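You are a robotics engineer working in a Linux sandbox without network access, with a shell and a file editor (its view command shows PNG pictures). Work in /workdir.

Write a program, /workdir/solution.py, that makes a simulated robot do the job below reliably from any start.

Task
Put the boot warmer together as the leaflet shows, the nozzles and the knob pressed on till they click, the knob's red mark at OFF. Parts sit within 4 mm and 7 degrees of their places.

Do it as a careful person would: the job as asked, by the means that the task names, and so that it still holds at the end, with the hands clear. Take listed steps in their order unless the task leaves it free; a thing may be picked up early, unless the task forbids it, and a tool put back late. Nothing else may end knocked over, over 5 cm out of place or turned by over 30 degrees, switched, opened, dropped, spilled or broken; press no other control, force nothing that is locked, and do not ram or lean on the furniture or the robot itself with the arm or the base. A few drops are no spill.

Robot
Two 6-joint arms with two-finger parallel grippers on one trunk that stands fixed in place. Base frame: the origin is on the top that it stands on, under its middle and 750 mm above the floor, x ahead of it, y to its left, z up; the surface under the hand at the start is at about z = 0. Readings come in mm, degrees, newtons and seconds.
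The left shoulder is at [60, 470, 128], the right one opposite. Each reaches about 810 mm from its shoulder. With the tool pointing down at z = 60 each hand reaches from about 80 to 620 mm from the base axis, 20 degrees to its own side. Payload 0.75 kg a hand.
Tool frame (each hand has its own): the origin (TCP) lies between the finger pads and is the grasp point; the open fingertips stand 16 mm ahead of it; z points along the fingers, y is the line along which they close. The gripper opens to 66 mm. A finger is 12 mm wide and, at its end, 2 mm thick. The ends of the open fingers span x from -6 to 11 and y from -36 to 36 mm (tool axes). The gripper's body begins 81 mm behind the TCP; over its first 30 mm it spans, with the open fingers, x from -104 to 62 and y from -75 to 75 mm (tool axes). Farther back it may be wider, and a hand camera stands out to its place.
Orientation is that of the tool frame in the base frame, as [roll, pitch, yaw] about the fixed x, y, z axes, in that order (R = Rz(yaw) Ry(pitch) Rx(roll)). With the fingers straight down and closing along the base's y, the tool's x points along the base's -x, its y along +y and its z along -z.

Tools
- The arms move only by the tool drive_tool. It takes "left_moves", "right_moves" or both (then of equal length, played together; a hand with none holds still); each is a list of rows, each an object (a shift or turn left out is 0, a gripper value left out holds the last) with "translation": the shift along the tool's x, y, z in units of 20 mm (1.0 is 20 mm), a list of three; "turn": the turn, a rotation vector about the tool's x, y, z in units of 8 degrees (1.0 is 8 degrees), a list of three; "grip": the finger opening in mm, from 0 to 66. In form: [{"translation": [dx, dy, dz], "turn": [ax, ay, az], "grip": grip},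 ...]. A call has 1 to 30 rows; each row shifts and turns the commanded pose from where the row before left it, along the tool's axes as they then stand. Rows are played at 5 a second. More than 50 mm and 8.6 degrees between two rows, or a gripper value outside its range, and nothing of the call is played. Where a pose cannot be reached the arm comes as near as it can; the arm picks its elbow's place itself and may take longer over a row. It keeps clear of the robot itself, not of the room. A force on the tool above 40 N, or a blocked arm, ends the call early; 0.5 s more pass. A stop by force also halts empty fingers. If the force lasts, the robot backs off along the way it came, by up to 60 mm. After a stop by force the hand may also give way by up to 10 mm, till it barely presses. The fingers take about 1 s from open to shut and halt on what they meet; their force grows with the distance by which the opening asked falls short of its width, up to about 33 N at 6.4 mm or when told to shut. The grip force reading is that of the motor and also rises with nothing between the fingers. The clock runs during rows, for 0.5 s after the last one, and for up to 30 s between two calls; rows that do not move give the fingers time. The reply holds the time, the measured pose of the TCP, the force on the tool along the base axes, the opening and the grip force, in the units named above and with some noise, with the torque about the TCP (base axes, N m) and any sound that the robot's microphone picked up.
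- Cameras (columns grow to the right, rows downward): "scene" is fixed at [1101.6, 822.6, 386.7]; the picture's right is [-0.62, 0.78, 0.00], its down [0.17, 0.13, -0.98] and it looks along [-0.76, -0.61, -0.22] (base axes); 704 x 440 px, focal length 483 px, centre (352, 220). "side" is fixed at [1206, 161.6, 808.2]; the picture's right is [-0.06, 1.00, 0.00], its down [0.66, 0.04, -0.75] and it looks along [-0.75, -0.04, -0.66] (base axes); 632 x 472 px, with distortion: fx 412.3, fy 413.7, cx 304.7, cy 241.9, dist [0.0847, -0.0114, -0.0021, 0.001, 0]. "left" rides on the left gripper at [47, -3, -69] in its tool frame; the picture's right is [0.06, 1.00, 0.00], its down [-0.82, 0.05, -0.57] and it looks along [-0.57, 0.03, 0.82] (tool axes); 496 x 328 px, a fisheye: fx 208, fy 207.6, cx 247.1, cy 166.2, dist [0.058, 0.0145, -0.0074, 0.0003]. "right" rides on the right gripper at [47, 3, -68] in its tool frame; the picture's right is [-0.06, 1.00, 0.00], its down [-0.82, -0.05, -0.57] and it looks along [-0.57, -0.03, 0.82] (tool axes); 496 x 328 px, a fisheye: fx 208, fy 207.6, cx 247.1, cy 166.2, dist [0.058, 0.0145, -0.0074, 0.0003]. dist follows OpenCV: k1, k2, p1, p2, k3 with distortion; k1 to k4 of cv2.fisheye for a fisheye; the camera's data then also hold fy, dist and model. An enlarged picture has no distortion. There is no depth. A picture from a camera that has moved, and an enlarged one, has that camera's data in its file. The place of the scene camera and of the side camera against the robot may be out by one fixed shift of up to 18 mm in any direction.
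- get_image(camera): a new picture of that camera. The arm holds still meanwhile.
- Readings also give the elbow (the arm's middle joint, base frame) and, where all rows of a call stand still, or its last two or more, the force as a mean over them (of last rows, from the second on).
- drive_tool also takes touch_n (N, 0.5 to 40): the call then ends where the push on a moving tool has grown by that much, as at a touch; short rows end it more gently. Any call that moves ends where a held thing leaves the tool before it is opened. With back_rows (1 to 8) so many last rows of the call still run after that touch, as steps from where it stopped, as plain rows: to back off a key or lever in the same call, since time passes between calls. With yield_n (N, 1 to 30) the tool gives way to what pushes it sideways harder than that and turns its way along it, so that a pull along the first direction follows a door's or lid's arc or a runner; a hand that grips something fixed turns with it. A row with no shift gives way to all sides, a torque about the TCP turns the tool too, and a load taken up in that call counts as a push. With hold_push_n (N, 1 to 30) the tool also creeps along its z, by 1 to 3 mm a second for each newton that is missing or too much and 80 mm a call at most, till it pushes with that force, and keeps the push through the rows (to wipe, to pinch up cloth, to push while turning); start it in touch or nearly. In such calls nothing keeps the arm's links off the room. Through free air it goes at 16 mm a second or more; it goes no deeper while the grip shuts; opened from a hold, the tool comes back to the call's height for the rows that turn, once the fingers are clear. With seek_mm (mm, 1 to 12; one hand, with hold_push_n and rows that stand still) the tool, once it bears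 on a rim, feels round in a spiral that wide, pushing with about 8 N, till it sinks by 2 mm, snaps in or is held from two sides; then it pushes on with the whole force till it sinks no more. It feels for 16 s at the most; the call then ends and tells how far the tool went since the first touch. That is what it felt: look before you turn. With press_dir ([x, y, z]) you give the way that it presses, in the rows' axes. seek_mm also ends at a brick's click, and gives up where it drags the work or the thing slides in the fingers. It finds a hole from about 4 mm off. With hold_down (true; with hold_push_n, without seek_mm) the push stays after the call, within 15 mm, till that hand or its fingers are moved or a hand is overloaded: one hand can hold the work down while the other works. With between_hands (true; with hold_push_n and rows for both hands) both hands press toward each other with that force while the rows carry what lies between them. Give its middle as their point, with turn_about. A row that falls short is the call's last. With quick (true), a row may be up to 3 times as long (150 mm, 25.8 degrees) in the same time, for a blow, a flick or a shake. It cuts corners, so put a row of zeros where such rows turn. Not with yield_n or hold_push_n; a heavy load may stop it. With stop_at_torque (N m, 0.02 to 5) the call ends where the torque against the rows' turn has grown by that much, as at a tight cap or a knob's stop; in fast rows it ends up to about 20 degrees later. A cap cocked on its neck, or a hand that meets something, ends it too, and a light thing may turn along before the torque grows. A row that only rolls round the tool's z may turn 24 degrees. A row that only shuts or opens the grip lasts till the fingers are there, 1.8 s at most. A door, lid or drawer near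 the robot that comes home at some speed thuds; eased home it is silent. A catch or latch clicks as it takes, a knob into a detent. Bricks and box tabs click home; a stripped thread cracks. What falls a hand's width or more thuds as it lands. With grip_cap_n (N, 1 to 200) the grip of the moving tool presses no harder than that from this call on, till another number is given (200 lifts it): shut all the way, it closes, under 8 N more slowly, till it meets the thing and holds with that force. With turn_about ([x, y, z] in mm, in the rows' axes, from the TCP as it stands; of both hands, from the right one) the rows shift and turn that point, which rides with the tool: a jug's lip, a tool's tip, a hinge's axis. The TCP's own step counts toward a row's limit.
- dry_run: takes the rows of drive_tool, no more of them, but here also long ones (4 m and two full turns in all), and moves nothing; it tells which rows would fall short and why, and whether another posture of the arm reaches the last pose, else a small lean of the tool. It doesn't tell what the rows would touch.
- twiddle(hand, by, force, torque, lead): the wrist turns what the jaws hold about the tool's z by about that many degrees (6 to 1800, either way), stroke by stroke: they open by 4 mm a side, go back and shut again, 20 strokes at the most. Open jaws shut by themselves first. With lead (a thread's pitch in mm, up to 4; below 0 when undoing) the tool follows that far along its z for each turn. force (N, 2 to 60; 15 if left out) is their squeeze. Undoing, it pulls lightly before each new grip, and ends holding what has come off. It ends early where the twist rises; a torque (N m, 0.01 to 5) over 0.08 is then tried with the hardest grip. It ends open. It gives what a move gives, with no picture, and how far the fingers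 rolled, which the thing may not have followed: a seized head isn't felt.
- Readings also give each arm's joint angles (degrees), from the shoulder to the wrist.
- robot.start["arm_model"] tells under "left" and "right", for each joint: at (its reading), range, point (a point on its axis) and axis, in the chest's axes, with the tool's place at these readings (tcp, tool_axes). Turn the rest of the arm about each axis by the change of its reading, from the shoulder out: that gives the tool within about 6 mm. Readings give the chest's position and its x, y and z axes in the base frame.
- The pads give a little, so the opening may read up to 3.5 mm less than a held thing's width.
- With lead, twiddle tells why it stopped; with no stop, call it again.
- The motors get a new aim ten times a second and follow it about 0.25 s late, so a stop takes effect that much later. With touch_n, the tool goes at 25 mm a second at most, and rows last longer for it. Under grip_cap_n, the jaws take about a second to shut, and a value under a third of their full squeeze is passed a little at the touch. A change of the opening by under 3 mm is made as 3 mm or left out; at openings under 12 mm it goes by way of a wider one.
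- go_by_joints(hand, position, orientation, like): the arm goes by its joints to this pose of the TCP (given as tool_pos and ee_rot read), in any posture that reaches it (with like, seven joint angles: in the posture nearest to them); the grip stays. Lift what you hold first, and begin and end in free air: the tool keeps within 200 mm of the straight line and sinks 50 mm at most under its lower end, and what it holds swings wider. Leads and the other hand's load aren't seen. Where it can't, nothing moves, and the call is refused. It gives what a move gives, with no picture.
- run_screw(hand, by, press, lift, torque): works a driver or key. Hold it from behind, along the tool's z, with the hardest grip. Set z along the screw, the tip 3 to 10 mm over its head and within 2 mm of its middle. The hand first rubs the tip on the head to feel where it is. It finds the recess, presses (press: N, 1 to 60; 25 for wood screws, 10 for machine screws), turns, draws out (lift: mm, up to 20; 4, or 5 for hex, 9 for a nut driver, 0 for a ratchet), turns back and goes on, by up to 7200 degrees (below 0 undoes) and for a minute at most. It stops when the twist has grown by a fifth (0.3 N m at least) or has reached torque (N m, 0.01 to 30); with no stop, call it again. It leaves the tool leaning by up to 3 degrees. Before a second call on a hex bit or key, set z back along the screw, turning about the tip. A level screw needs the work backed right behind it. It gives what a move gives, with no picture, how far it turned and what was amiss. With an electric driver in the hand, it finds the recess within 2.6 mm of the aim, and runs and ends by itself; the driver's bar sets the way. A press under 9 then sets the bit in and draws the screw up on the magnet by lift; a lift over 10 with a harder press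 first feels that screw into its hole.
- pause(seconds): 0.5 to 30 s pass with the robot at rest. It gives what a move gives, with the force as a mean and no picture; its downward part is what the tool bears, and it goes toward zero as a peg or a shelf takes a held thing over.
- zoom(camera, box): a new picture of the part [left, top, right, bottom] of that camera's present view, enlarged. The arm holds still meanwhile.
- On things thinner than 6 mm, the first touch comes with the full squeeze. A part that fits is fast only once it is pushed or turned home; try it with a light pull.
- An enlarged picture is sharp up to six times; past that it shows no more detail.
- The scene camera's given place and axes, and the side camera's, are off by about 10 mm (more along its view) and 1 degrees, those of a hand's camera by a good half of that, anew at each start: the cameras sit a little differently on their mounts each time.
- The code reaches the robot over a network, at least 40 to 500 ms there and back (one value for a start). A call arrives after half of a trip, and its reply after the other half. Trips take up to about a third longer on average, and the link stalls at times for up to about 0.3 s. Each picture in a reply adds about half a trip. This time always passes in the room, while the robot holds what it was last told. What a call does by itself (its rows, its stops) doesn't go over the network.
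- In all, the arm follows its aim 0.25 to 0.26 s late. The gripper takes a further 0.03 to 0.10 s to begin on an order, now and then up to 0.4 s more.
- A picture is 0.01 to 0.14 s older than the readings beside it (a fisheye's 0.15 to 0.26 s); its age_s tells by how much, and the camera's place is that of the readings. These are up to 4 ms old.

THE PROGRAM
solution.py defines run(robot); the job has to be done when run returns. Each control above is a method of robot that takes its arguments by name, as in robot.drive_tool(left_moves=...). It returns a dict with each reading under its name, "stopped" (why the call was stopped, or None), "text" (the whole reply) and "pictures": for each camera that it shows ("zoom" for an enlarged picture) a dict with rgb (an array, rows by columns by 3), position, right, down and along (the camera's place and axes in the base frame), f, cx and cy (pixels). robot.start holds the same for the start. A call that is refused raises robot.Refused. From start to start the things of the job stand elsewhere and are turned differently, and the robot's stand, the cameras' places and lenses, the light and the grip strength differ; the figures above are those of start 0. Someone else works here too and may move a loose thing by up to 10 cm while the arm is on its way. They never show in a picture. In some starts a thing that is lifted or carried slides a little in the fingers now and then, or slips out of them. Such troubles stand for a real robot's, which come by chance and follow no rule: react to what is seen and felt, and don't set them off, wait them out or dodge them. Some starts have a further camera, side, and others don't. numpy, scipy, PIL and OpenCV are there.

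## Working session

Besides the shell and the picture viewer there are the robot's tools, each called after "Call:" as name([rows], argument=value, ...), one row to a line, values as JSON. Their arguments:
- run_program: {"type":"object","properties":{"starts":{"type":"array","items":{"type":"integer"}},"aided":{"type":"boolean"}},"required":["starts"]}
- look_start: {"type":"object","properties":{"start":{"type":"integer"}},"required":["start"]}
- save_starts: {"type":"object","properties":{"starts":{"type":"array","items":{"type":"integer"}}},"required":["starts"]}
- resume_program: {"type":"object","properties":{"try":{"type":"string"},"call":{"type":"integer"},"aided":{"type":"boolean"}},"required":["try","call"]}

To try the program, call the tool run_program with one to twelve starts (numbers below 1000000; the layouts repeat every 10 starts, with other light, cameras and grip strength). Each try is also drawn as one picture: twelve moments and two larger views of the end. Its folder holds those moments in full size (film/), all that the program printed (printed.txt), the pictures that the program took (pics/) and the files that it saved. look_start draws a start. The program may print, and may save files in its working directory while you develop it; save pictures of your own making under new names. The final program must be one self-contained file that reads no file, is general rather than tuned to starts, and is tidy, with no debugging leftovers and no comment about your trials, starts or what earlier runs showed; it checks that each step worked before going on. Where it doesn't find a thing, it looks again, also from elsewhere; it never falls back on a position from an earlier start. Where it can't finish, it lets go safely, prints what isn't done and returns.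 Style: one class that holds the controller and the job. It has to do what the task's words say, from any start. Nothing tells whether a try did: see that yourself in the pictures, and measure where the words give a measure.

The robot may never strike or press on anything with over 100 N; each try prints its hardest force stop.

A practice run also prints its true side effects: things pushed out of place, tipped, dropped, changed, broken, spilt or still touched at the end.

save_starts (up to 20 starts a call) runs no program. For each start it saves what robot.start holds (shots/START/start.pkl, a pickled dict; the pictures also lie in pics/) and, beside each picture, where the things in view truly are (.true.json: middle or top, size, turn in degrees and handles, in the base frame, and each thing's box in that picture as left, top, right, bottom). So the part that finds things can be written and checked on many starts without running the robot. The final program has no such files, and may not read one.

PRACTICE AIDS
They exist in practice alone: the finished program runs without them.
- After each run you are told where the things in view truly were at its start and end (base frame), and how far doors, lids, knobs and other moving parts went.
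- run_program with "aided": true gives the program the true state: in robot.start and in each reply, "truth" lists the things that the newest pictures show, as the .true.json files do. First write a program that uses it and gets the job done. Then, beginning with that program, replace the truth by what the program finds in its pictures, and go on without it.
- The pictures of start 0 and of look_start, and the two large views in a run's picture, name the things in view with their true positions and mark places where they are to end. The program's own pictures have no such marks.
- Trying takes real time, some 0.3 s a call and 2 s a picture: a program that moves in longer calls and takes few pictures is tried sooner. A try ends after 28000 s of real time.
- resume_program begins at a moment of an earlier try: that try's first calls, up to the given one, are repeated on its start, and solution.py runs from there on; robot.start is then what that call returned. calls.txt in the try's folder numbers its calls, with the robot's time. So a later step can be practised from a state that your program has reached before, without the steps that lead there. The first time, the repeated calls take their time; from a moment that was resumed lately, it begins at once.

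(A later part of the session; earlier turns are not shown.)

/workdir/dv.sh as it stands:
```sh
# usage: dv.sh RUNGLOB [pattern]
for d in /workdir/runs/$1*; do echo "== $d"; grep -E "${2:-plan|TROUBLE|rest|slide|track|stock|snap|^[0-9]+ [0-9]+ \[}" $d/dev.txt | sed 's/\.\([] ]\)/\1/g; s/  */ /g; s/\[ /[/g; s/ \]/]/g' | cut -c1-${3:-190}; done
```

Call:
run_program(starts=[36,41,44,45,47,48], aided=true)

```text
start 36: the program ran to its end; ended at 1719 s after 643 calls; force stops 0; side effects: none; picture: runs/026_start36/film.png
truly, at the start (base frame, mm): long air tube middle [262.0, -271.0, 83.0], turned -26.0 degrees; short air tube middle [193.0, -2.0, 62.0], turned -162.0 degrees; short air tube middle [546.0, 204.0, 62.0], turned 45.0 degrees; long air tube middle [585.0, 153.0, 92.0], turned 58.0 degrees; boot nozzle middle [276.0, -180.0, 34.0], turned 108.0 degrees; mitten nozzle middle [411.0, -181.0, 19.0], turned -43.0 degrees; mitten nozzle middle [667.0, 112.0, 18.0], turned 58.0 degrees; boot nozzle middle [711.0, 148.0, 24.0], turned -17.0 degrees; timer knob middle [440.0, 209.0, 19.0], turned -104.0 degrees; boot warmer leaflet middle [216.0, 279.0, 133.0], turned 45.0 degrees; boot warmer base middle [442.0, 53.0, 46.0], turned 45.0 degrees; warmer parts board middle [421.0, 74.0, 15.0], turned 45.0 degrees
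truly, at the end (base frame, mm): long air tube middle [355.0, 5.0, 140.0], turned -120.0 degrees; short air tube middle [445.0, 95.0, 110.0], turned 124.0 degrees; short air tube middle [400.0, 49.0, 110.0], turned 107.0 degrees; long air tube middle [491.0, 139.0, 140.0], turned -58.0 degrees; boot nozzle middle [355.0, 5.0, 236.0], turned -119.0 degrees; mitten nozzle middle [400.0, 49.0, 179.0], turned -177.0 degrees; mitten nozzle middle [445.0, 95.0, 179.0], turned 166.0 degrees; boot nozzle middle [491.0, 139.0, 236.0], turned 82.0 degrees; timer knob middle [470.0, 25.0, 67.0], turned 46.0 degrees; boot warmer leaflet middle [212.0, 278.0, 133.0], turned 44.0 degrees; yellow t-shirt middle [555.0, 599.0, 34.0], its own corners (two of the hem, then the upper outer ends) [[581.0, 663.0, 1.0], [578.0, 593.0, 1.0], [470.0, 528.0, 1.0], [510.0, 619.0, 1.0]], the middle of its top edge [529.0, 601.0, 64.0], 17% lying open
done: the boot warmer is put together
cpu 149

start 41: the program ran to its end; ended at 1646 s after 328 calls; force stops 0; side effects: none; picture: runs/026_start41/film.png
truly, at the start (base frame, mm): long air tube middle [163.0, -242.0, 18.0], turned -40.0 degrees; short air tube middle [330.0, 175.0, 53.0], turned -139.0 degrees; short air tube middle [528.0, 231.0, 62.0], turned 97.0 degrees; long air tube middle [595.0, 253.0, 92.0], turned 45.0 degrees; boot nozzle middle [208.0, -276.0, 25.0], turned 51.0 degrees; mitten nozzle middle [233.0, -9.0, 28.0], turned -49.0 degrees; mitten nozzle middle [601.0, 149.0, 46.0], turned 45.0 degrees; boot nozzle middle [655.0, 202.0, 43.0], turned 45.0 degrees; timer knob middle [418.0, 253.0, 10.0], turned 67.0 degrees; boot warmer leaflet middle [191.0, 264.0, 133.0], turned 37.0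 degrees; boot warmer base middle [442.0, 53.0, 46.0], turned 45.0 degrees; warmer parts board middle [421.0, 74.0, 15.0], turned 45.0 degrees
truly, at the end (base frame, mm): long air tube middle [163.0, -242.0, 18.0], turned -40.0 degrees; short air tube middle [330.0, 175.0, 53.0], turned -139.0 degrees; short air tube middle [528.0, 231.0, 62.0], turned 97.0 degrees; long air tube middle [595.0, 253.0, 92.0], turned 45.0 degrees; boot nozzle middle [208.0, -276.0, 25.0], turned 51.0 degrees; mitten nozzle middle [233.0, -9.0, 28.0], turned -49.0 degrees; mitten nozzle middle [601.0, 149.0, 46.0], turned 45.0 degrees; boot nozzle middle [655.0, 202.0, 43.0], turned 45.0 degrees; timer knob middle [445.0, 96.0, 86.0], turned 88.0 degrees; boot warmer leaflet middle [191.0, 264.0, 133.0], turned 37.0 degrees; yellow t-shirt middle [553.0, 602.0, 32.0], its own corners (two of the hem, then the upper outer ends) [[581.0, 663.0, 1.0], [578.0, 594.0, 1.0], [469.0, 527.0, 1.0], [510.0, 620.0, 1.0]], the middle of its top edge [524.0, 611.0, 55.0], 18% lying open
setback: dropped on purpose
setback: the knob is no longer where it was
setback: a knob was not found
setback: the knob is no longer where it was
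setback: no hand can take the knob
setback: the knob is no longer where it was
setback: no hand can take the knob
not done: a knob is not put on; a short tube is not put on; a short tube is not put on; a mitten nozzle is not put on; a mitten nozzle is not put on; a long tube is not put on; a long tube is not put on; a boot nozzle is not put on; a boot nozzle is not put on
cpu 1116

start 44: the simulator could not run this start; take another

start 45: the program ran to its end; ended at 2803 s after 767 calls; force stops 1, the hardest at 58 N; side effects: none; picture: runs/026_start45/film.png
truly, at the start (base frame, mm): long air tube middle [204.0, -120.0, 92.0], turned 143.0 degrees; short air tube middle [338.0, 142.0, 62.0], turned -20.0 degrees; short air tube middle [733.0, 172.0, 53.0], turned -87.0 degrees; long air tube middle [567.0, 234.0, 92.0], turned 53.0 degrees; boot nozzle middle [240.0, -242.0, 25.0], turned -81.0 degrees; mitten nozzle middle [340.0, -104.0, 28.0], turned -37.0 degrees; mitten nozzle middle [604.0, 36.0, 19.0], turned -153.0 degrees; boot nozzle middle [655.0, 202.0, 43.0], turned 45.0 degrees; timer knob middle [443.0, 200.0, 19.0], turned -53.0 degrees; boot warmer leaflet middle [187.0, 263.0, 133.0], turned 36.0 degrees; boot warmer base middle [442.0, 53.0, 46.0], turned 45.0 degrees; warmer parts board middle [421.0, 74.0, 15.0], turned 45.0 degrees
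truly, at the end (base frame, mm): long air tube middle [204.0, -120.0, 92.0], turned 143.0 degrees; short air tube middle [446.0, 96.0, 110.0], turned 131.0 degrees; short air tube middle [18.0, -155.0, 53.0], turned -105.0 degrees; long air tube middle [504.0, 255.0, 92.0], turned 11.0 degrees; boot nozzle middle [240.0, -242.0, 25.0], turned -81.0 degrees; mitten nozzle middle [18.0, -155.0, 122.0], turned -82.0 degrees; mitten nozzle middle [604.0, 36.0, 19.0], turned -153.0 degrees; boot nozzle middle [655.0, 202.0, 43.0], turned 45.0 degrees; timer knob middle [469.0, 26.0, 67.0], turned 49.0 degrees; boot warmer leaflet middle [184.0, 259.0, 133.0], turned 35.0 degrees; yellow t-shirt middle [555.0, 599.0, 34.0], its own corners (two of the hem, then the upper outer ends) [[581.0, 663.0, 1.0], [578.0, 594.0, 1.0], [470.0, 528.0, 1.0], [510.0, 620.0, 1.0]], the middle of its top edge [529.0, 602.0, 64.0], 17% lying open
setback: dropped on purpose
setback: dropped on purpose
setback: the leaflet cannot be moved
setback: the leaflet cannot be moved
setback: the leaflet cannot be moved
setback: the leaflet cannot be moved
setback: dropped on purpose
setback: the mitten nozzle does not go into its place
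setback: stopped in row 1 (right hand): the force on the tool passed its limit at 58 N (the readings are from after the stop); the commanded pose is now the measured one
setback: the mitten nozzle did not stay where it was set down
setback: a short tube was not found
setback: a short tube was not found
setback: a short tube was not found
setback: a short tube was not found
not done: a short tube is not put on; a mitten nozzle is not put on; a mitten nozzle is not put on; a long tube is not put on; a long tube is not put on; a boot nozzle is not put on; a boot nozzle is not put on
cpu 1664

start 47: the program ran to its end; ended at 1280 s after 571 calls; force stops 0; side effects: none; picture: runs/026_start47/film.png
truly, at the start (base frame, mm): long air tube middle [227.0, -125.0, 92.0], turned 72.0 degrees; short air tube middle [280.0, 55.0, 62.0], turned -64.0 degrees; short air tube middle [602.0, 157.0, 62.0], turned 114.0 degrees; long air tube middle [572.0, 281.0, 92.0], turned -64.0 degrees; boot nozzle middle [185.0, -178.0, 25.0], turned -115.0 degrees; mitten nozzle middle [361.0, -204.0, 19.0], turned -108.0 degrees; mitten nozzle middle [642.0, 92.0, 19.0], turned 5.0 degrees; boot nozzle middle [671.0, 194.0, 34.0], turned 24.0 degrees; timer knob middle [404.0, 204.0, 19.0], turned -96.0 degrees; boot warmer leaflet middle [209.0, 276.0, 133.0], turned 55.0 degrees; boot warmer base middle [442.0, 53.0, 46.0], turned 45.0 degrees; warmer parts board middle [421.0, 74.0, 15.0], turned 45.0 degrees
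truly, at the end (base frame, mm): long air tube middle [491.0, 140.0, 140.0], turned 76.0 degrees; short air tube middle [445.0, 95.0, 110.0], turned -28.0 degrees; short air tube middle [400.0, 50.0, 110.0], turned 138.0 degrees; long air tube middle [354.0, 5.0, 140.0], turned 60.0 degrees; boot nozzle middle [354.0, 5.0, 236.0], turned -151.0 degrees; mitten nozzle middle [400.0, 51.0, 179.0], turned 109.0 degrees; mitten nozzle middle [445.0, 95.0, 179.0], turned -177.0 degrees; boot nozzle middle [491.0, 140.0, 236.0], turned 171.0 degrees; timer knob middle [469.0, 26.0, 67.0], turned 45.0 degrees; boot warmer leaflet middle [205.0, 279.0, 133.0], turned 55.0 degrees; yellow t-shirt middle [555.0, 599.0, 34.0], its own corners (two of the hem, then the upper outer ends) [[581.0, 663.0, 1.0], [578.0, 593.0, 1.0], [470.0, 528.0, 1.0], [510.0, 619.0, 1.0]], the middle of its top edge [529.0, 601.0, 64.0], 17% lying open
done: the boot warmer is put together
cpu 185

start 48: the program ran to its end; ended at 1923 s after 710 calls; force stops 0; side effects: none; picture: runs/026_start48/film.png
truly, at the start (base frame, mm): long air tube middle [221.0, -249.0, 83.0], turned -109.0 degrees; short air tube middle [276.0, 160.0, 18.0], turned -132.0 degrees; short air tube middle [546.0, 204.0, 62.0], turned 45.0 degrees; long air tube middle [595.0, 253.0, 92.0], turned 45.0 degrees; boot nozzle middle [160.0, -173.0, 24.0], turned -134.0 degrees; mitten nozzle middle [356.0, -132.0, 28.0], turned 25.0 degrees; mitten nozzle middle [601.0, 148.0, 46.0], turned 45.0 degrees; boot nozzle middle [655.0, 202.0, 43.0], turned 45.0 degrees; timer knob middle [383.0, 251.0, 10.0], turned -123.0 degrees; boot warmer leaflet middle [150.0, 260.0, 133.0], turned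 35.0 degrees; boot warmer base middle [442.0, 53.0, 46.0], turned 45.0 degrees; warmer parts board middle [421.0, 74.0, 15.0], turned 45.0 degrees; press pan middle [333.0, 162.0, -125.0], turned 45.0 degrees
truly, at the end (base frame, mm): long air tube middle [355.0, 5.0, 140.0], turned 147.0 degrees; short air tube middle [399.0, 51.0, 110.0], turned -141.0 degrees; short air tube middle [444.0, 95.0, 110.0], turned -21.0 degrees; long air tube middle [491.0, 141.0, 140.0], turned -79.0 degrees; boot nozzle middle [355.0, 5.0, 236.0], turned -76.0 degrees; mitten nozzle middle [399.0, 51.0, 179.0], turned -161.0 degrees; mitten nozzle middle [444.0, 95.0, 179.0], turned -20.0 degrees; boot nozzle middle [491.0, 141.0, 236.0], turned 61.0 degrees; timer knob middle [469.0, 26.0, 67.0], turned 49.0 degrees; yellow t-shirt middle [555.0, 599.0, 34.0], its own corners (two of the hem, then the upper outer ends) [[581.0, 663.0, 1.0], [578.0, 593.0, 1.0], [470.0, 528.0, 1.0], [510.0, 619.0, 1.0]], the middle of its top edge [529.0, 601.0, 64.0], 17% lying open; boot warmer leaflet middle [149.0, 263.0, 133.0], turned 35.0 degrees
setback: dropped on purpose
setback: the short tube is no longer where it was
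setback: dropped on purpose
setback: dropped on purpose
setback: dropped on purpose
done: the boot warmer is put together
cpu 399
```

```bash
cd /workdir; for s in 45 41; do echo == $s; grep -E "DROP|plan|TROUBLE|found|rest|unseen|slide|mark|seated" runs/026_start$s/dev.txt | sed 's/\.\([] ]\)/\1/g; s/  */ /g; s/np.float64//g; s/array//g' | cut -c1-150 | uniq -f2 | head -75; done
```

```text
== 45
65 163 plan knob m-4.3 at [451 193 19] left seat tilt25 z11 b13 sk0 op52 q[-25 26 97 -30 52 85]
77 221 DROP knob lift from [105, 106, 30] -> [('timer', [103, 115, 10], 0)]
77 221 TROUBLE dropped on purpose
87 246 found []
87 246 plan knob m-4.1 at [450 193 19] left seat tilt35 z11 b13 sk0 op52 q[-22 26 100 -43 51 99]
138 346 seated score 0.74 n110 moved [-2.08 2.07 0.52] [-0.28 0.63 -0 ] vs seat [2.98 0.14 0.51] lean [-0.24 -0.64] yaw -0.0 #11
138 346 mark 1.6833108722732057
138 346 plan short tube m-1.2 at [345 135 62] right seat tilt45 z58 b0 sk0 op52 q[ 73 49 54 -41 48 63]
154 388 DROP short lift from [-8, 121, 76] -> [('short', [-61, 230, 8], 88)]
154 388 TROUBLE dropped on purpose
169 433 found [('short', ([252., 160., 18]), 0.04, 1.24)]
174 457 found [('short', ([252., 160., 18]), 0.04, 1.22)]
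174 457 plan short tube m-4.2 at [252 160 18]L left seat tilt45 z58 b6 sk0 op52 q[-80 25 109 41 72 48]
174 457 TROUBLE the leaflet cannot be moved
184 496 found []
184 496 plan short tube m-6.9 at [252 160 18]L left seat tilt45 z58 b6 sk0 op52 q[-80 24 109 41 72 48]
184 496 TROUBLE the leaflet cannot be moved
195 556 found []
195 556 plan short tube m-9.3 at [253 159 19]L left seat tilt45 z58 b0 sk0 op52 q[-79 25 109 42 71 48]
195 556 TROUBLE the leaflet cannot be moved
208 619 found []
208 619 plan short tube m-11.5 at [252 160 18]L left seat tilt45 z58 b0 sk0 op52 q[-79 25 109 42 71 48]
208 619 TROUBLE the leaflet cannot be moved
220 677 found []
220 677 plan short tube m-10.1 at [252 160 18]L left PINCH tilt59 z42 b12 sk0 op40 q[-70 34 89 23 92 82]
237 740 rest (([116.88, 11.75, 52.5 ]), ([0., 0., 1]))
247 766 rested score 0.65 n230
247 766 plan short tube m-0.1 at [117 10 53] right seat tilt45 z58 b0 sk0 op52 q[ 67 37 79 44 81 -117]
288 852 seated score 0.60 n258 moved [ 0.07 -0.08 -0.6 ] [ 0.01 -0.58 -0 ] vs seat [ 0.38 -0.47 -0.59] lean [-0.42 0.4 ] #26
288 852 plan short tube m-18.5 at [741 163 52] left PINCH tilt71 flip z101 b14 sk0 op54 q[-18 52 56 -84 23 -88]
288 852 plan long tube m-0.6 at [576 226 92] left PINCH tilt27 z119 b1 sk0 op54 q[-25 27 75 -0 52 1]
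302 898 rest (([515.39, 248.89, 91.5 ]), ([0., 0., 1]))
311 916 rested score 0.64 n144
311 916 plan short tube m-21.9 at [741 163 52] left PINCH tilt64 flip z101 b3 sk0 op54 q[ -18 58 41 -54 32 -117]
311 916 slide ((-0.5056723568466289), ([ 55., 215]), ([ -0., 0., -12]))
322 959 plan short tube m-7.1 at [741 163 52] left PINCH tilt63 flip z101 b2 sk0 op54 q[ -18 59 39 -51 34 -120]
339 1001 rest (([374.23, 306.12, 52.5 ]), ([0., 0., 1]))
342 1013 DROP short carry from [341, -26, 110] -> [('short', [378, 21, 9], 88)]
342 1013 TROUBLE dropped on purpose
354 1045 found [('short', ([712., 318., 17]), 0.03, 1.23)]
354 1045 plan short tube m-8.4 at [712 318 17]L left PINCH tilt63 z59 b7 sk17 op54 q[ -6 57 43 -28 57 -98]
368 1087 rest (([621.95, 354.45, 52.5 ]), ([0., 0., 1]))
378 1111 rested score 0.67 n229
378 1111 plan short tube m-1.7 at [623 355 54] left seat tilt25 z58 b0 sk0 op52 q[-12 32 80 1 42 -2]
416 1194 seated score 0.70 n255 moved [-0.04 -1.15 0.03] [ 0.16 -0.44 -0 ] vs seat [-0.45 -0.97 0.03] lean [-0.43 0.2 ] #47
416 1194 plan mitten nozzle m-3.5 at [ 347 -110 27]L right seat tilt55 z18 b7 sk0 op61 q[ 34 27 106 64 59 24]
457 1288 unseen
467 1313 TROUBLE the mitten nozzle does not go into its place
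469 1316 rest (([ 8.71, -134.83, 37 ]), ([0., 0., 1]))
478 1352 TROUBLE stopped in row 1 (right hand): the force on the tool passed its limit at 58 N (the readings are from after the stop); the commanded p
480 1356 rest (([ 28.42, -154.72, 37 ]), ([0., 0., 1]))
489 1372 rested score 0.31 n168
489 1372 TROUBLE the mitten nozzle did not stay where it was set down
508 1408 found []
549 1657 TROUBLE a short tube was not found
567 1712 found []
614 1998 TROUBLE a short tube was not found
633 2060 found []
661 2238 found [('mitte', ([549., 643., 19]), -0.1, 1.04)]
666 2283 found [('mitte', ([506., 603., 13]), -0.06, 0.88)]
685 2385 found []
685 2385 TROUBLE a short tube was not found
702 2439 found []
750 2718 TROUBLE a short tube was not found
752 2756 slide ((-0.5579927351947606), ([195.33, 256.6 ]), ([-0 , 0 , 35.34]))
== 41
62 157 plan knob m-3.8 at [413 255 10] left seat tilt15 z11 b13 sk0 op52 q[-32 13 116 3 36 -10]
77 228 DROP knob carry from [20, 31, 163] -> [('timer', [34, 25, 77], 70)]
77 228 TROUBLE dropped on purpose
98 264 found [('knob', ([772., 672., 14]), 0.01, 1.52)]
103 318 found [('knob', ([-194., 121., 17]), -0.01, 1.34)]
109 369 found [('knob', ([747., 607., 13]), 0.03, 1.03)]
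109 369 plan knob m-2.1 at [747 607 13]L left PINCH tilt128 flip z12 b13 sk10 op54 q[ 14 54 53 -19 34 -141]
113 417 TROUBLE the knob is no longer where it was
132 445 found [('knob', ([487., 274., 28]), -0.26, 1.2)]
139 507 found [('knob', ([-193., 121., 17]), -0.02, 1.35)]
144 552 found [('knob', ([776., 682., 12]), -0.01, 1.03)]
149 603 found [('knob', ([181., -8., 26]), 0.09, 1.03)]
157 663 found []
196 911 TROUBLE a knob was not found
214 969 found [('knob', ([351., 118., 27]), -0.39, 1.19)]
221 1029 found [('knob', ([-185., 120., 14]), -0.0, 1.29)]
227 1081 found [('knob', ([771., 669., 15]), -0.0, 1.06)]
227 1081 plan knob m-4.3 at [771 669 15]L left PINCH tilt120 z12 b14 sk38 op54 q[ 12 59 47 34 26 -23]
231 1127 TROUBLE the knob is no longer where it was
252 1162 found [('knob', ([487., 273., 28]), -0.29, 1.22)]
257 1208 found [('knob', ([-191., 121., 18]), -0.01, 1.35)]
263 1257 found [('knob', ([775., 680., 12]), -0.01, 1.07)]
263 1257 plan knob m-inf at [775 680 12]L
263 1257 TROUBLE no hand can take the knob
282 1316 found [('knob', ([351., 118., 27]), -0.39, 1.19)]
288 1374 found [('knob', ([-188., 120., 14]), 0.01, 1.28)]
293 1425 found [('knob', ([777., 684., 20]), -0.01, 1.0)]
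293 1425 plan knob m-8.6 at [777 684 20]L left PINCH tilt115 z12 b15 sk10 op40 q[10 64 39 48 34 24]
297 1472 TROUBLE the knob is no longer where it was
317 1503 found [('knob', ([351., 118., 27]), -0.4, 1.2)]
322 1560 found [('knob', ([-188., 120., 13]), -0.0, 1.26)]
326 1603 found [('knob', ([774., 678., 13]), -0.01, 1.07)]
326 1603 plan knob m-inf at [774 678 13]L
326 1603 TROUBLE no hand can take the knob
```

```bash
cd /workdir && ls && wc -l src/*.py
```

```text
allplan.sh
build.py
dev.py
dv.sh
lib0.py
logsheet.py
mont.py
old
ov.py
pics
replay.py
runs
sheet.py
shots
show.py
solution.py
src
st.py
start0
stock.py
t_base.py
t_cal.py
t_far.py
t_find.py
t_fr.py
t_leaf.py
t_map.py
t_noleaf.py
t_odd.py
t_parts.py
t_plan.py
t_prep.py
t_r1.py
t_r2.py
t_route.py
t_s1.py
t_s2.py
t_s3.py
t_s4.py
t_s5.py
t_sel.py
t_sim.py
t_top.py
t_v.py
t_x.py
tmp
tr.py
x1.py
x2.py
x3.py
x4.py
x5.py
x6.py
x7.py
x_dev.py
x_log.py
   180 src/a_geom.py
   118 src/b_models.py
   199 src/c_arm.py
   227 src/d_vision.py
   158 src/e_find.py
   177 src/f_plan.py
   381 src/m_job.py
   164 src/n_survey.py
   171 src/o_plan.py
   383 src/p_work.py
  2158 total
```

```bash
cd /workdir && cat src/a_geom.py src/b_models.py
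```

```text
from functools import partial
from types import SimpleNamespace as Record

import cv2
import numpy as np
from scipy.optimize import least_squares
from scipy.sparse.csgraph import dijkstra
from scipy.spatial import ConvexHull
from scipy.spatial.transform import Rotation

cv2.setNumThreads(1)

DEG = np.pi / 180
UP = np.array([0.0, 0.0, 1.0])


# ---------------------------------------------------------------- poses

def unit(v):
    return v / np.maximum(np.linalg.norm(v, axis=-1, keepdims=True), 1e-12)


def wrap(angle):
    return (angle + np.pi) % (2 * np.pi) - np.pi


def turn(vector):
    return Rotation.from_rotvec(vector).as_matrix()


def turn_of(matrix):
    return Rotation.from_matrix(matrix).as_rotvec()


def about(axis, angle):
    """Rotation(s) about coordinate axis 0, 1 or 2."""
    c, s = np.cos(angle), np.sin(angle)
    i, j = (axis + 1) % 3, (axis + 2) % 3
    m = np.zeros(np.shape(angle) + (3, 3))
    m[..., axis, axis] = 1
    m[..., i, i], m[..., j, j], m[..., j, i], m[..., i, j] = c, c, s, -s
    return m


def pose(rotation=np.eye(3), position=(0, 0, 0)):
    shape = np.broadcast_shapes(np.shape(rotation)[:-2], np.shape(position)[:-1])
    m = np.zeros(shape + (4, 4))
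    m[..., :3, :3], m[..., :3, 3], m[..., 3, 3] = rotation, position, 1
    return m


def shift(vector):
    return pose(position=vector)


def inverse(m):
    return np.linalg.inv(m)


def carry(m, points):
    """Points (n, 3) moved by one pose or by a stack of poses."""
    return np.asarray(points) @ np.swapaxes(m[..., :3, :3], -1, -2) + m[..., None, :3, 3]


def twist(step, pivot):
    """The rigid motion(s) that turn by step[3:] about the pivot and shift it by step[:3]."""
    rotation = turn(step[..., 3:])
    return pose(rotation, pivot + step[..., :3] - rotation @ pivot)


def gap(a, b):
    """The shift and turn, in base axes, that lead from pose a to pose b."""
    return np.r_[b[:3, 3] - a[:3, 3], turn_of(b[:3, :3] @ a[:3, :3].T)]


def distance(a, b):
    """Roughly how far, in mm, the parts of a large thing are apart at two poses."""
    return np.linalg.norm(gap(a, b) * (1, 1, 1, 150, 150, 150))


def swing(a, b):
    """The smallest rotation that takes direction a to direction b."""
    normal = np.cross(a, b)
    size = np.linalg.norm(normal)
    if size < 1e-9:
        normal = np.cross(a, np.eye(3)[np.argmin(abs(np.asarray(a)))])
    return turn(unit(normal) * np.arctan2(size, np.dot(a, b)))


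# ---------------------------------------------------------------- shapes

def hull(points):
    """A convex solid: its face planes and a ball around it."""
    points = np.asarray(points, float)
    middle = (points.min(0) + points.max(0)) / 2
    planes = ConvexHull(points).equations
    _, keep = np.unique(planes[:, :3].round(2) + 0.0, axis=0, return_index=True)
    return Record(planes=planes[keep], middle=middle, reach=np.linalg.norm(points - middle, axis=1).max())


def corners(xs, ys, zs):
    return np.array([(x, y, z) for x in xs for y in ys for z in zs], float)


def rings(profile, count=16, at=(0, 0, 0)):
    """Points on the circles (radius, height) of a profile."""
    a = np.arange(count) * 2 * np.pi / count
    return np.vstack([np.c_[r * np.cos(a), r * np.sin(a), np.full(count, z)] for r, z in profile]) + at


def placed(solid, m):
    normals = solid.planes[:, :3] @ m[:3, :3].T
    return Record(planes=np.c_[normals, solid.planes[:, 3] - normals @ m[:3, 3]],
                  middle=m[:3, :3] @ solid.middle + m[:3, 3], reach=solid.reach)


def shape(lathes=(), lines=(), solids=(), **more):
    """A model: turned surfaces (pose, profile), straight edges and convex solids."""
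    return Record(lathes=[(m, np.array(p, float)) for m, p in lathes],
                  lines=np.array(lines, float).reshape(-1, 2, 3), solids=list(solids), **more)


def clearance(solids, points, limit=60.0):
    """The distance of each point from the nearest solid (below 0 inside), at most the limit."""
    flat = points.reshape(-1, 3)
    out = np.full(len(flat), limit)
    for solid in solids:
        near = np.flatnonzero(((flat - solid.middle) ** 2).sum(1) < (solid.reach + limit) ** 2)
        if len(near):
            out[near] = np.minimum(out[near], (flat[near] @ solid.planes[:, :3].T + solid.planes[:, 3]).max(1))
    return out.reshape(points.shape[:-1])


def hidden(solids, points, eye, margin=0.0):
    """Which of the points a solid, grown by the margin, hides from the eye."""
    out = np.zeros(len(points), bool)
    ray = eye - points
    length2 = (ray ** 2).sum(1)
    for solid in solids:
        to = solid.middle - points
        along = np.clip((to * ray).sum(1) / length2, 0, 1)
        near = np.flatnonzero(~out & (((to - along[:, None] * ray) ** 2).sum(1) < (solid.reach + abs(margin)) ** 2))
        if len(near):
            start = points[near] @ solid.planes[:, :3].T + solid.planes[:, 3] - margin
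            rate = ray[near] @ solid.planes[:, :3].T
            rate[rate == 0] = 1e-9
            cut = -start / rate
            out[near] = np.where(rate < 0, cut, 0).max(1).clip(0) < np.where(rate > 0, cut, 1).min(1).clip(None, 1)
    return out


def outline(model, eye, step):
    """Points on the model's edges and silhouettes as seen from the eye, and their tangents."""
    def line(a, b):
        count = max(1, int(np.linalg.norm(b - a) / step))
        return np.c_[a + (np.arange(count)[:, None] + 0.5) / count * (b - a), np.tile(unit(b - a), (count, 1))]

    found = [np.zeros((0, 6))] + [line(a, b) for a, b in model.lines]
    for m, profile in model.lathes:
        ex, ey, ez = m[:3, :3].T @ (eye - m[:3, 3])
        away, heading = max(np.hypot(ex, ey), 1e-6), np.arctan2(ey, ex)
        sides = np.diff(profile, axis=0)
        bounds = sides[:, 1] * profile[:-1, 0] + sides[:, 0] * (ez - profile[:-1, 1])
        parts = [np.zeros((0, 6))]
        for (r, z), (dr, dz), bound in zip(profile, sides, bounds):
            if dz > 2.5 and abs(bound) < dz * away:
                for a in heading + np.array([-1, 1]) * np.arccos(bound / (dz * away)):
                    out = np.array([np.cos(a), np.sin(a), 0])
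                    parts.append(line(r * out + z * UP, (r + dr) * out + (z + dz) * UP))
        for k, (r, z) in enumerate(profile[1:-1]):
            count = max(8, int(2 * np.pi * r / step))
            a = (np.arange(count) + 0.5) * 2 * np.pi / count
            c, s, zero = np.cos(heading + a), np.sin(heading + a), np.zeros(count)
            facing = sides[k:k + 2, 1:] * away * np.cos(a) > bounds[k:k + 2, None]
            sharp = np.dot(*unit(sides[k:k + 2])) < 0.6
            parts.append(np.c_[r * c, r * s, zero + z, -s, c, zero][(facing[0] != facing[1]) | (facing[0] & sharp)])
        parts = np.vstack(parts)
        found.append(np.c_[carry(m, parts[:, :3]), parts[:, 3:] @ m[:3, :3].T])
    found = np.vstack(found)
    return found[:, :3], found[:, 3:]


# ---------------------------------------------------------------- the things of the job

def thing(model, at=np.eye(4)):
    """A model at a pose. Its price is what a plan is charged for moving it merely to make way."""
    return Record(model=model, pose=at, seat=None, snapped=False, price=3.0)


def among(one, things):
    return any(one is t for t in things)


def without(wanted, found):
    """The wanted models that are left when each found one has struck out one of its kind."""
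    return [model for k, model in enumerate(wanted)
            if sum(m is model for m in wanted[:k + 1]) > sum(m is model for m in found)]


def kinds(models):
    return [model for k, model in enumerate(models) if not among(model, models[:k])]


def standing(part):
    return part.pose[2, 2] > 0.5


def width_at(model, height):
    return 2 * np.interp(height, model.outer[:, 1], model.outer[:, 0])


def solids_of(things):
    return [placed(solid, t.pose) for t in things for solid in t.model.solids]


def turned(name, profile, pieces, **more):
    """A round part, upright on its lower rim. The pieces are the convex stretches of its profile."""
    profile = np.array(profile, float)
    length, radius = profile[:, 1].max(), profile[:, 0].max()
    outer = profile[pieces[0][0]:pieces[-1][1] + 1]
    heights = np.linspace(0, length, int(length / 11) + 2)
    skin = rings(np.vstack([outer, np.c_[np.interp(heights, outer[:, 1], outer[:, 0]), heights]]), 10)
    return shape([(np.eye(4), profile)], solids=[hull(rings(profile[a:b + 1])) for a, b in pieces],
                 name=name, length=length, radius=radius, outer=outer, skin=skin, **more)


def tube(name, length, grips):
    collar = length - 26
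    return turned(name, [(13, 2), (13, 0), (16, 0), (16, collar), (18.6, collar), (18.6, collar + 6),
                         (16, collar + 6), (16, length), (13, length), (13, length - 2)],
                  [(2, 3), (4, 5), (6, 7)], width=32, tint="pale", lean=1.0, clicks=False,
                  grips=grips, pinches=(22, 42, length - 46, length - 4), backs=(0, 6), tilt=45)


KNOB = turned("knob", [(0, 0), (15.7, 0), (15.7, 18.5), (14.6, 20), (0, 20)], [(1, 3)],
              width=31.5, tint="pale", lean=0.0, clicks=True,
              grips=(11,), pinches=(12,), backs=(11, 13), tilt=25)
SHORT_TUBE = tube("short tube", 105, (58,))
LONG_TUBE = tube("long tube", 165, (75, 58, 110))
MITTEN_NOZZLE = turned("mitten nozzle", [(17.5, 2), (17.5, 0), (20.4, 0), (20.4, 28), (13, 68), (8, 74), (0, 74)],
                       [(2, 5)], width=40.8, tint="orange", lean=-10.5, clicks=True,
                       grips=(18, 31, 42), pinches=(16, 30, 46), backs=(3, 7), tilt=45)
BOOT_NOZZLE = turned("boot nozzle", [(17.5, 2), (17.5, 0), (20.4, 0), (20.4, 20), (25, 32), (25, 50), (20, 62),
                                     (8, 67), (0, 67)],
                     [(2, 3), (3, 7)], width=50, tint="dark", lean=0.0, clicks=True,
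                     grips=(42, 52), pinches=(43, 52), backs=(0, 6), tilt=45)
KIT = (KNOB, SHORT_TUBE, SHORT_TUBE, MITTEN_NOZZLE, MITTEN_NOZZLE, LONG_TUBE, LONG_TUBE, BOOT_NOZZLE, BOOT_NOZZLE)

BOARD_TOP, PEG_TOP = 9.0, 20.0
BASE_TOP, SOCKET_TOP, SOCKET_FLOOR, SHAFT_TOP, KNOB_SEAT = 48.0, 73.0, 48.5, 61.5, 48.5
INNER_SOCKETS, OUTER_SOCKETS = ((-32, 28), (32, 28)), ((-96, 28), (96, 28))
SHAFT = (0, -38)
SPIGOT = 20.0


def base_model():
    """The warmer's base: origin under its middle, x along its length, y from the dial to the sockets."""
    round_off = 10
    inner = corners((-120, 120), (-60, 60), (13, BASE_TOP - round_off))
    lathes = [(pose(swing(UP, unit(a - b)), b), [(round_off, 0), (round_off, np.linalg.norm(a - b))])
              for i, a in enumerate(inner) for b in inner[:i] if (a != b).sum() == 1]
    ball = unit(np.array([c for c in corners(*[(-1, 0, 1)] * 3) if c.any()])) * round_off
    solids = [hull((inner[:, None] + ball).reshape(-1, 3))]
    for x, y in INNER_SOCKETS + OUTER_SOCKETS:
        lathes.append((shift((x, y, 0)), [(22.7, BASE_TOP), (22.7, SOCKET_TOP), (18, SOCKET_TOP),
                                          (17.5, SOCKET_TOP - 3)]))
        solids.append(hull(rings([(22.7, BASE_TOP), (22.7, SOCKET_TOP - 1)], at=(x, y, 0))))
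    lathes.append((shift(SHAFT + (0,)), [(3, BASE_TOP), (3, SHAFT_TOP), (0, SHAFT_TOP)]))
    lathes.append((shift((-85, -42, 0)), [(3.7, BASE_TOP), (3.7, BASE_TOP + 1.3), (0, BASE_TOP + 1.3)]))
    return shape(lathes, solids=solids, name="base", tint="green", spots=corners((-80, 0, 80), (-50, -15), (BASE_TOP,)))


def loop(points):
    return [(points[i - 1], points[i]) for i in range(len(points))]


def board_model():
    """The parts board, with its origin in the middle of its top."""
    top = np.array([(-300, -110, 0), (300, -110, 0), (300, 110, 0), (-300, 110, 0)], float)
    foot = top - BOARD_TOP * UP
    pegs = [hull(rings([(11.5, 0), (11.5, PEG_TOP)], 8, (x, 3, 0))) for x in (-250, -180, 180, 250)]
    return shape(lines=loop(top) + loop(foot), solids=[hull(np.vstack([top, foot]))] + pegs, name="board")


def leaflet_model():
    """The leaflet on its leaning stand, facing its own -y. It can be carried by the middle of its top edge."""
    face = np.array([(-211, -96, 4.5), (211, -96, 4.5), (211, 55, 267), (-211, 55, 267)])
    foot = corners((-210, 210), (-96, 97), (0, 4))
    ridge = [corner + about(0, a) @ (0, 2, 0) - 2 * UP for corner in face[2:] for a in np.arange(0, 181, 30) * DEG]
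    skin = np.vstack([np.linspace(a, b, 22) for a, b in loop(face) + loop(foot[[0, 2, 6, 4]])])
    handle = pose(about(0, 150 * DEG), (0, 45.5, 246))
    return shape(lines=loop(face), solids=[hull(np.vstack([face[:2], ridge, foot]))], name="leaflet", tint="pale",
                 spots=face.mean(0) + 0.85 * (face - face.mean(0)), skin=skin,
                 holds=np.array([handle, handle @ pose(about(2, np.pi))]))


BASE, BOARD, LEAFLET = base_model(), board_model(), leaflet_model()
BOARD_FROM_BASE, BOARD_CORE = shift((0, 30, 0)), np.array([270, 80, np.inf])
```

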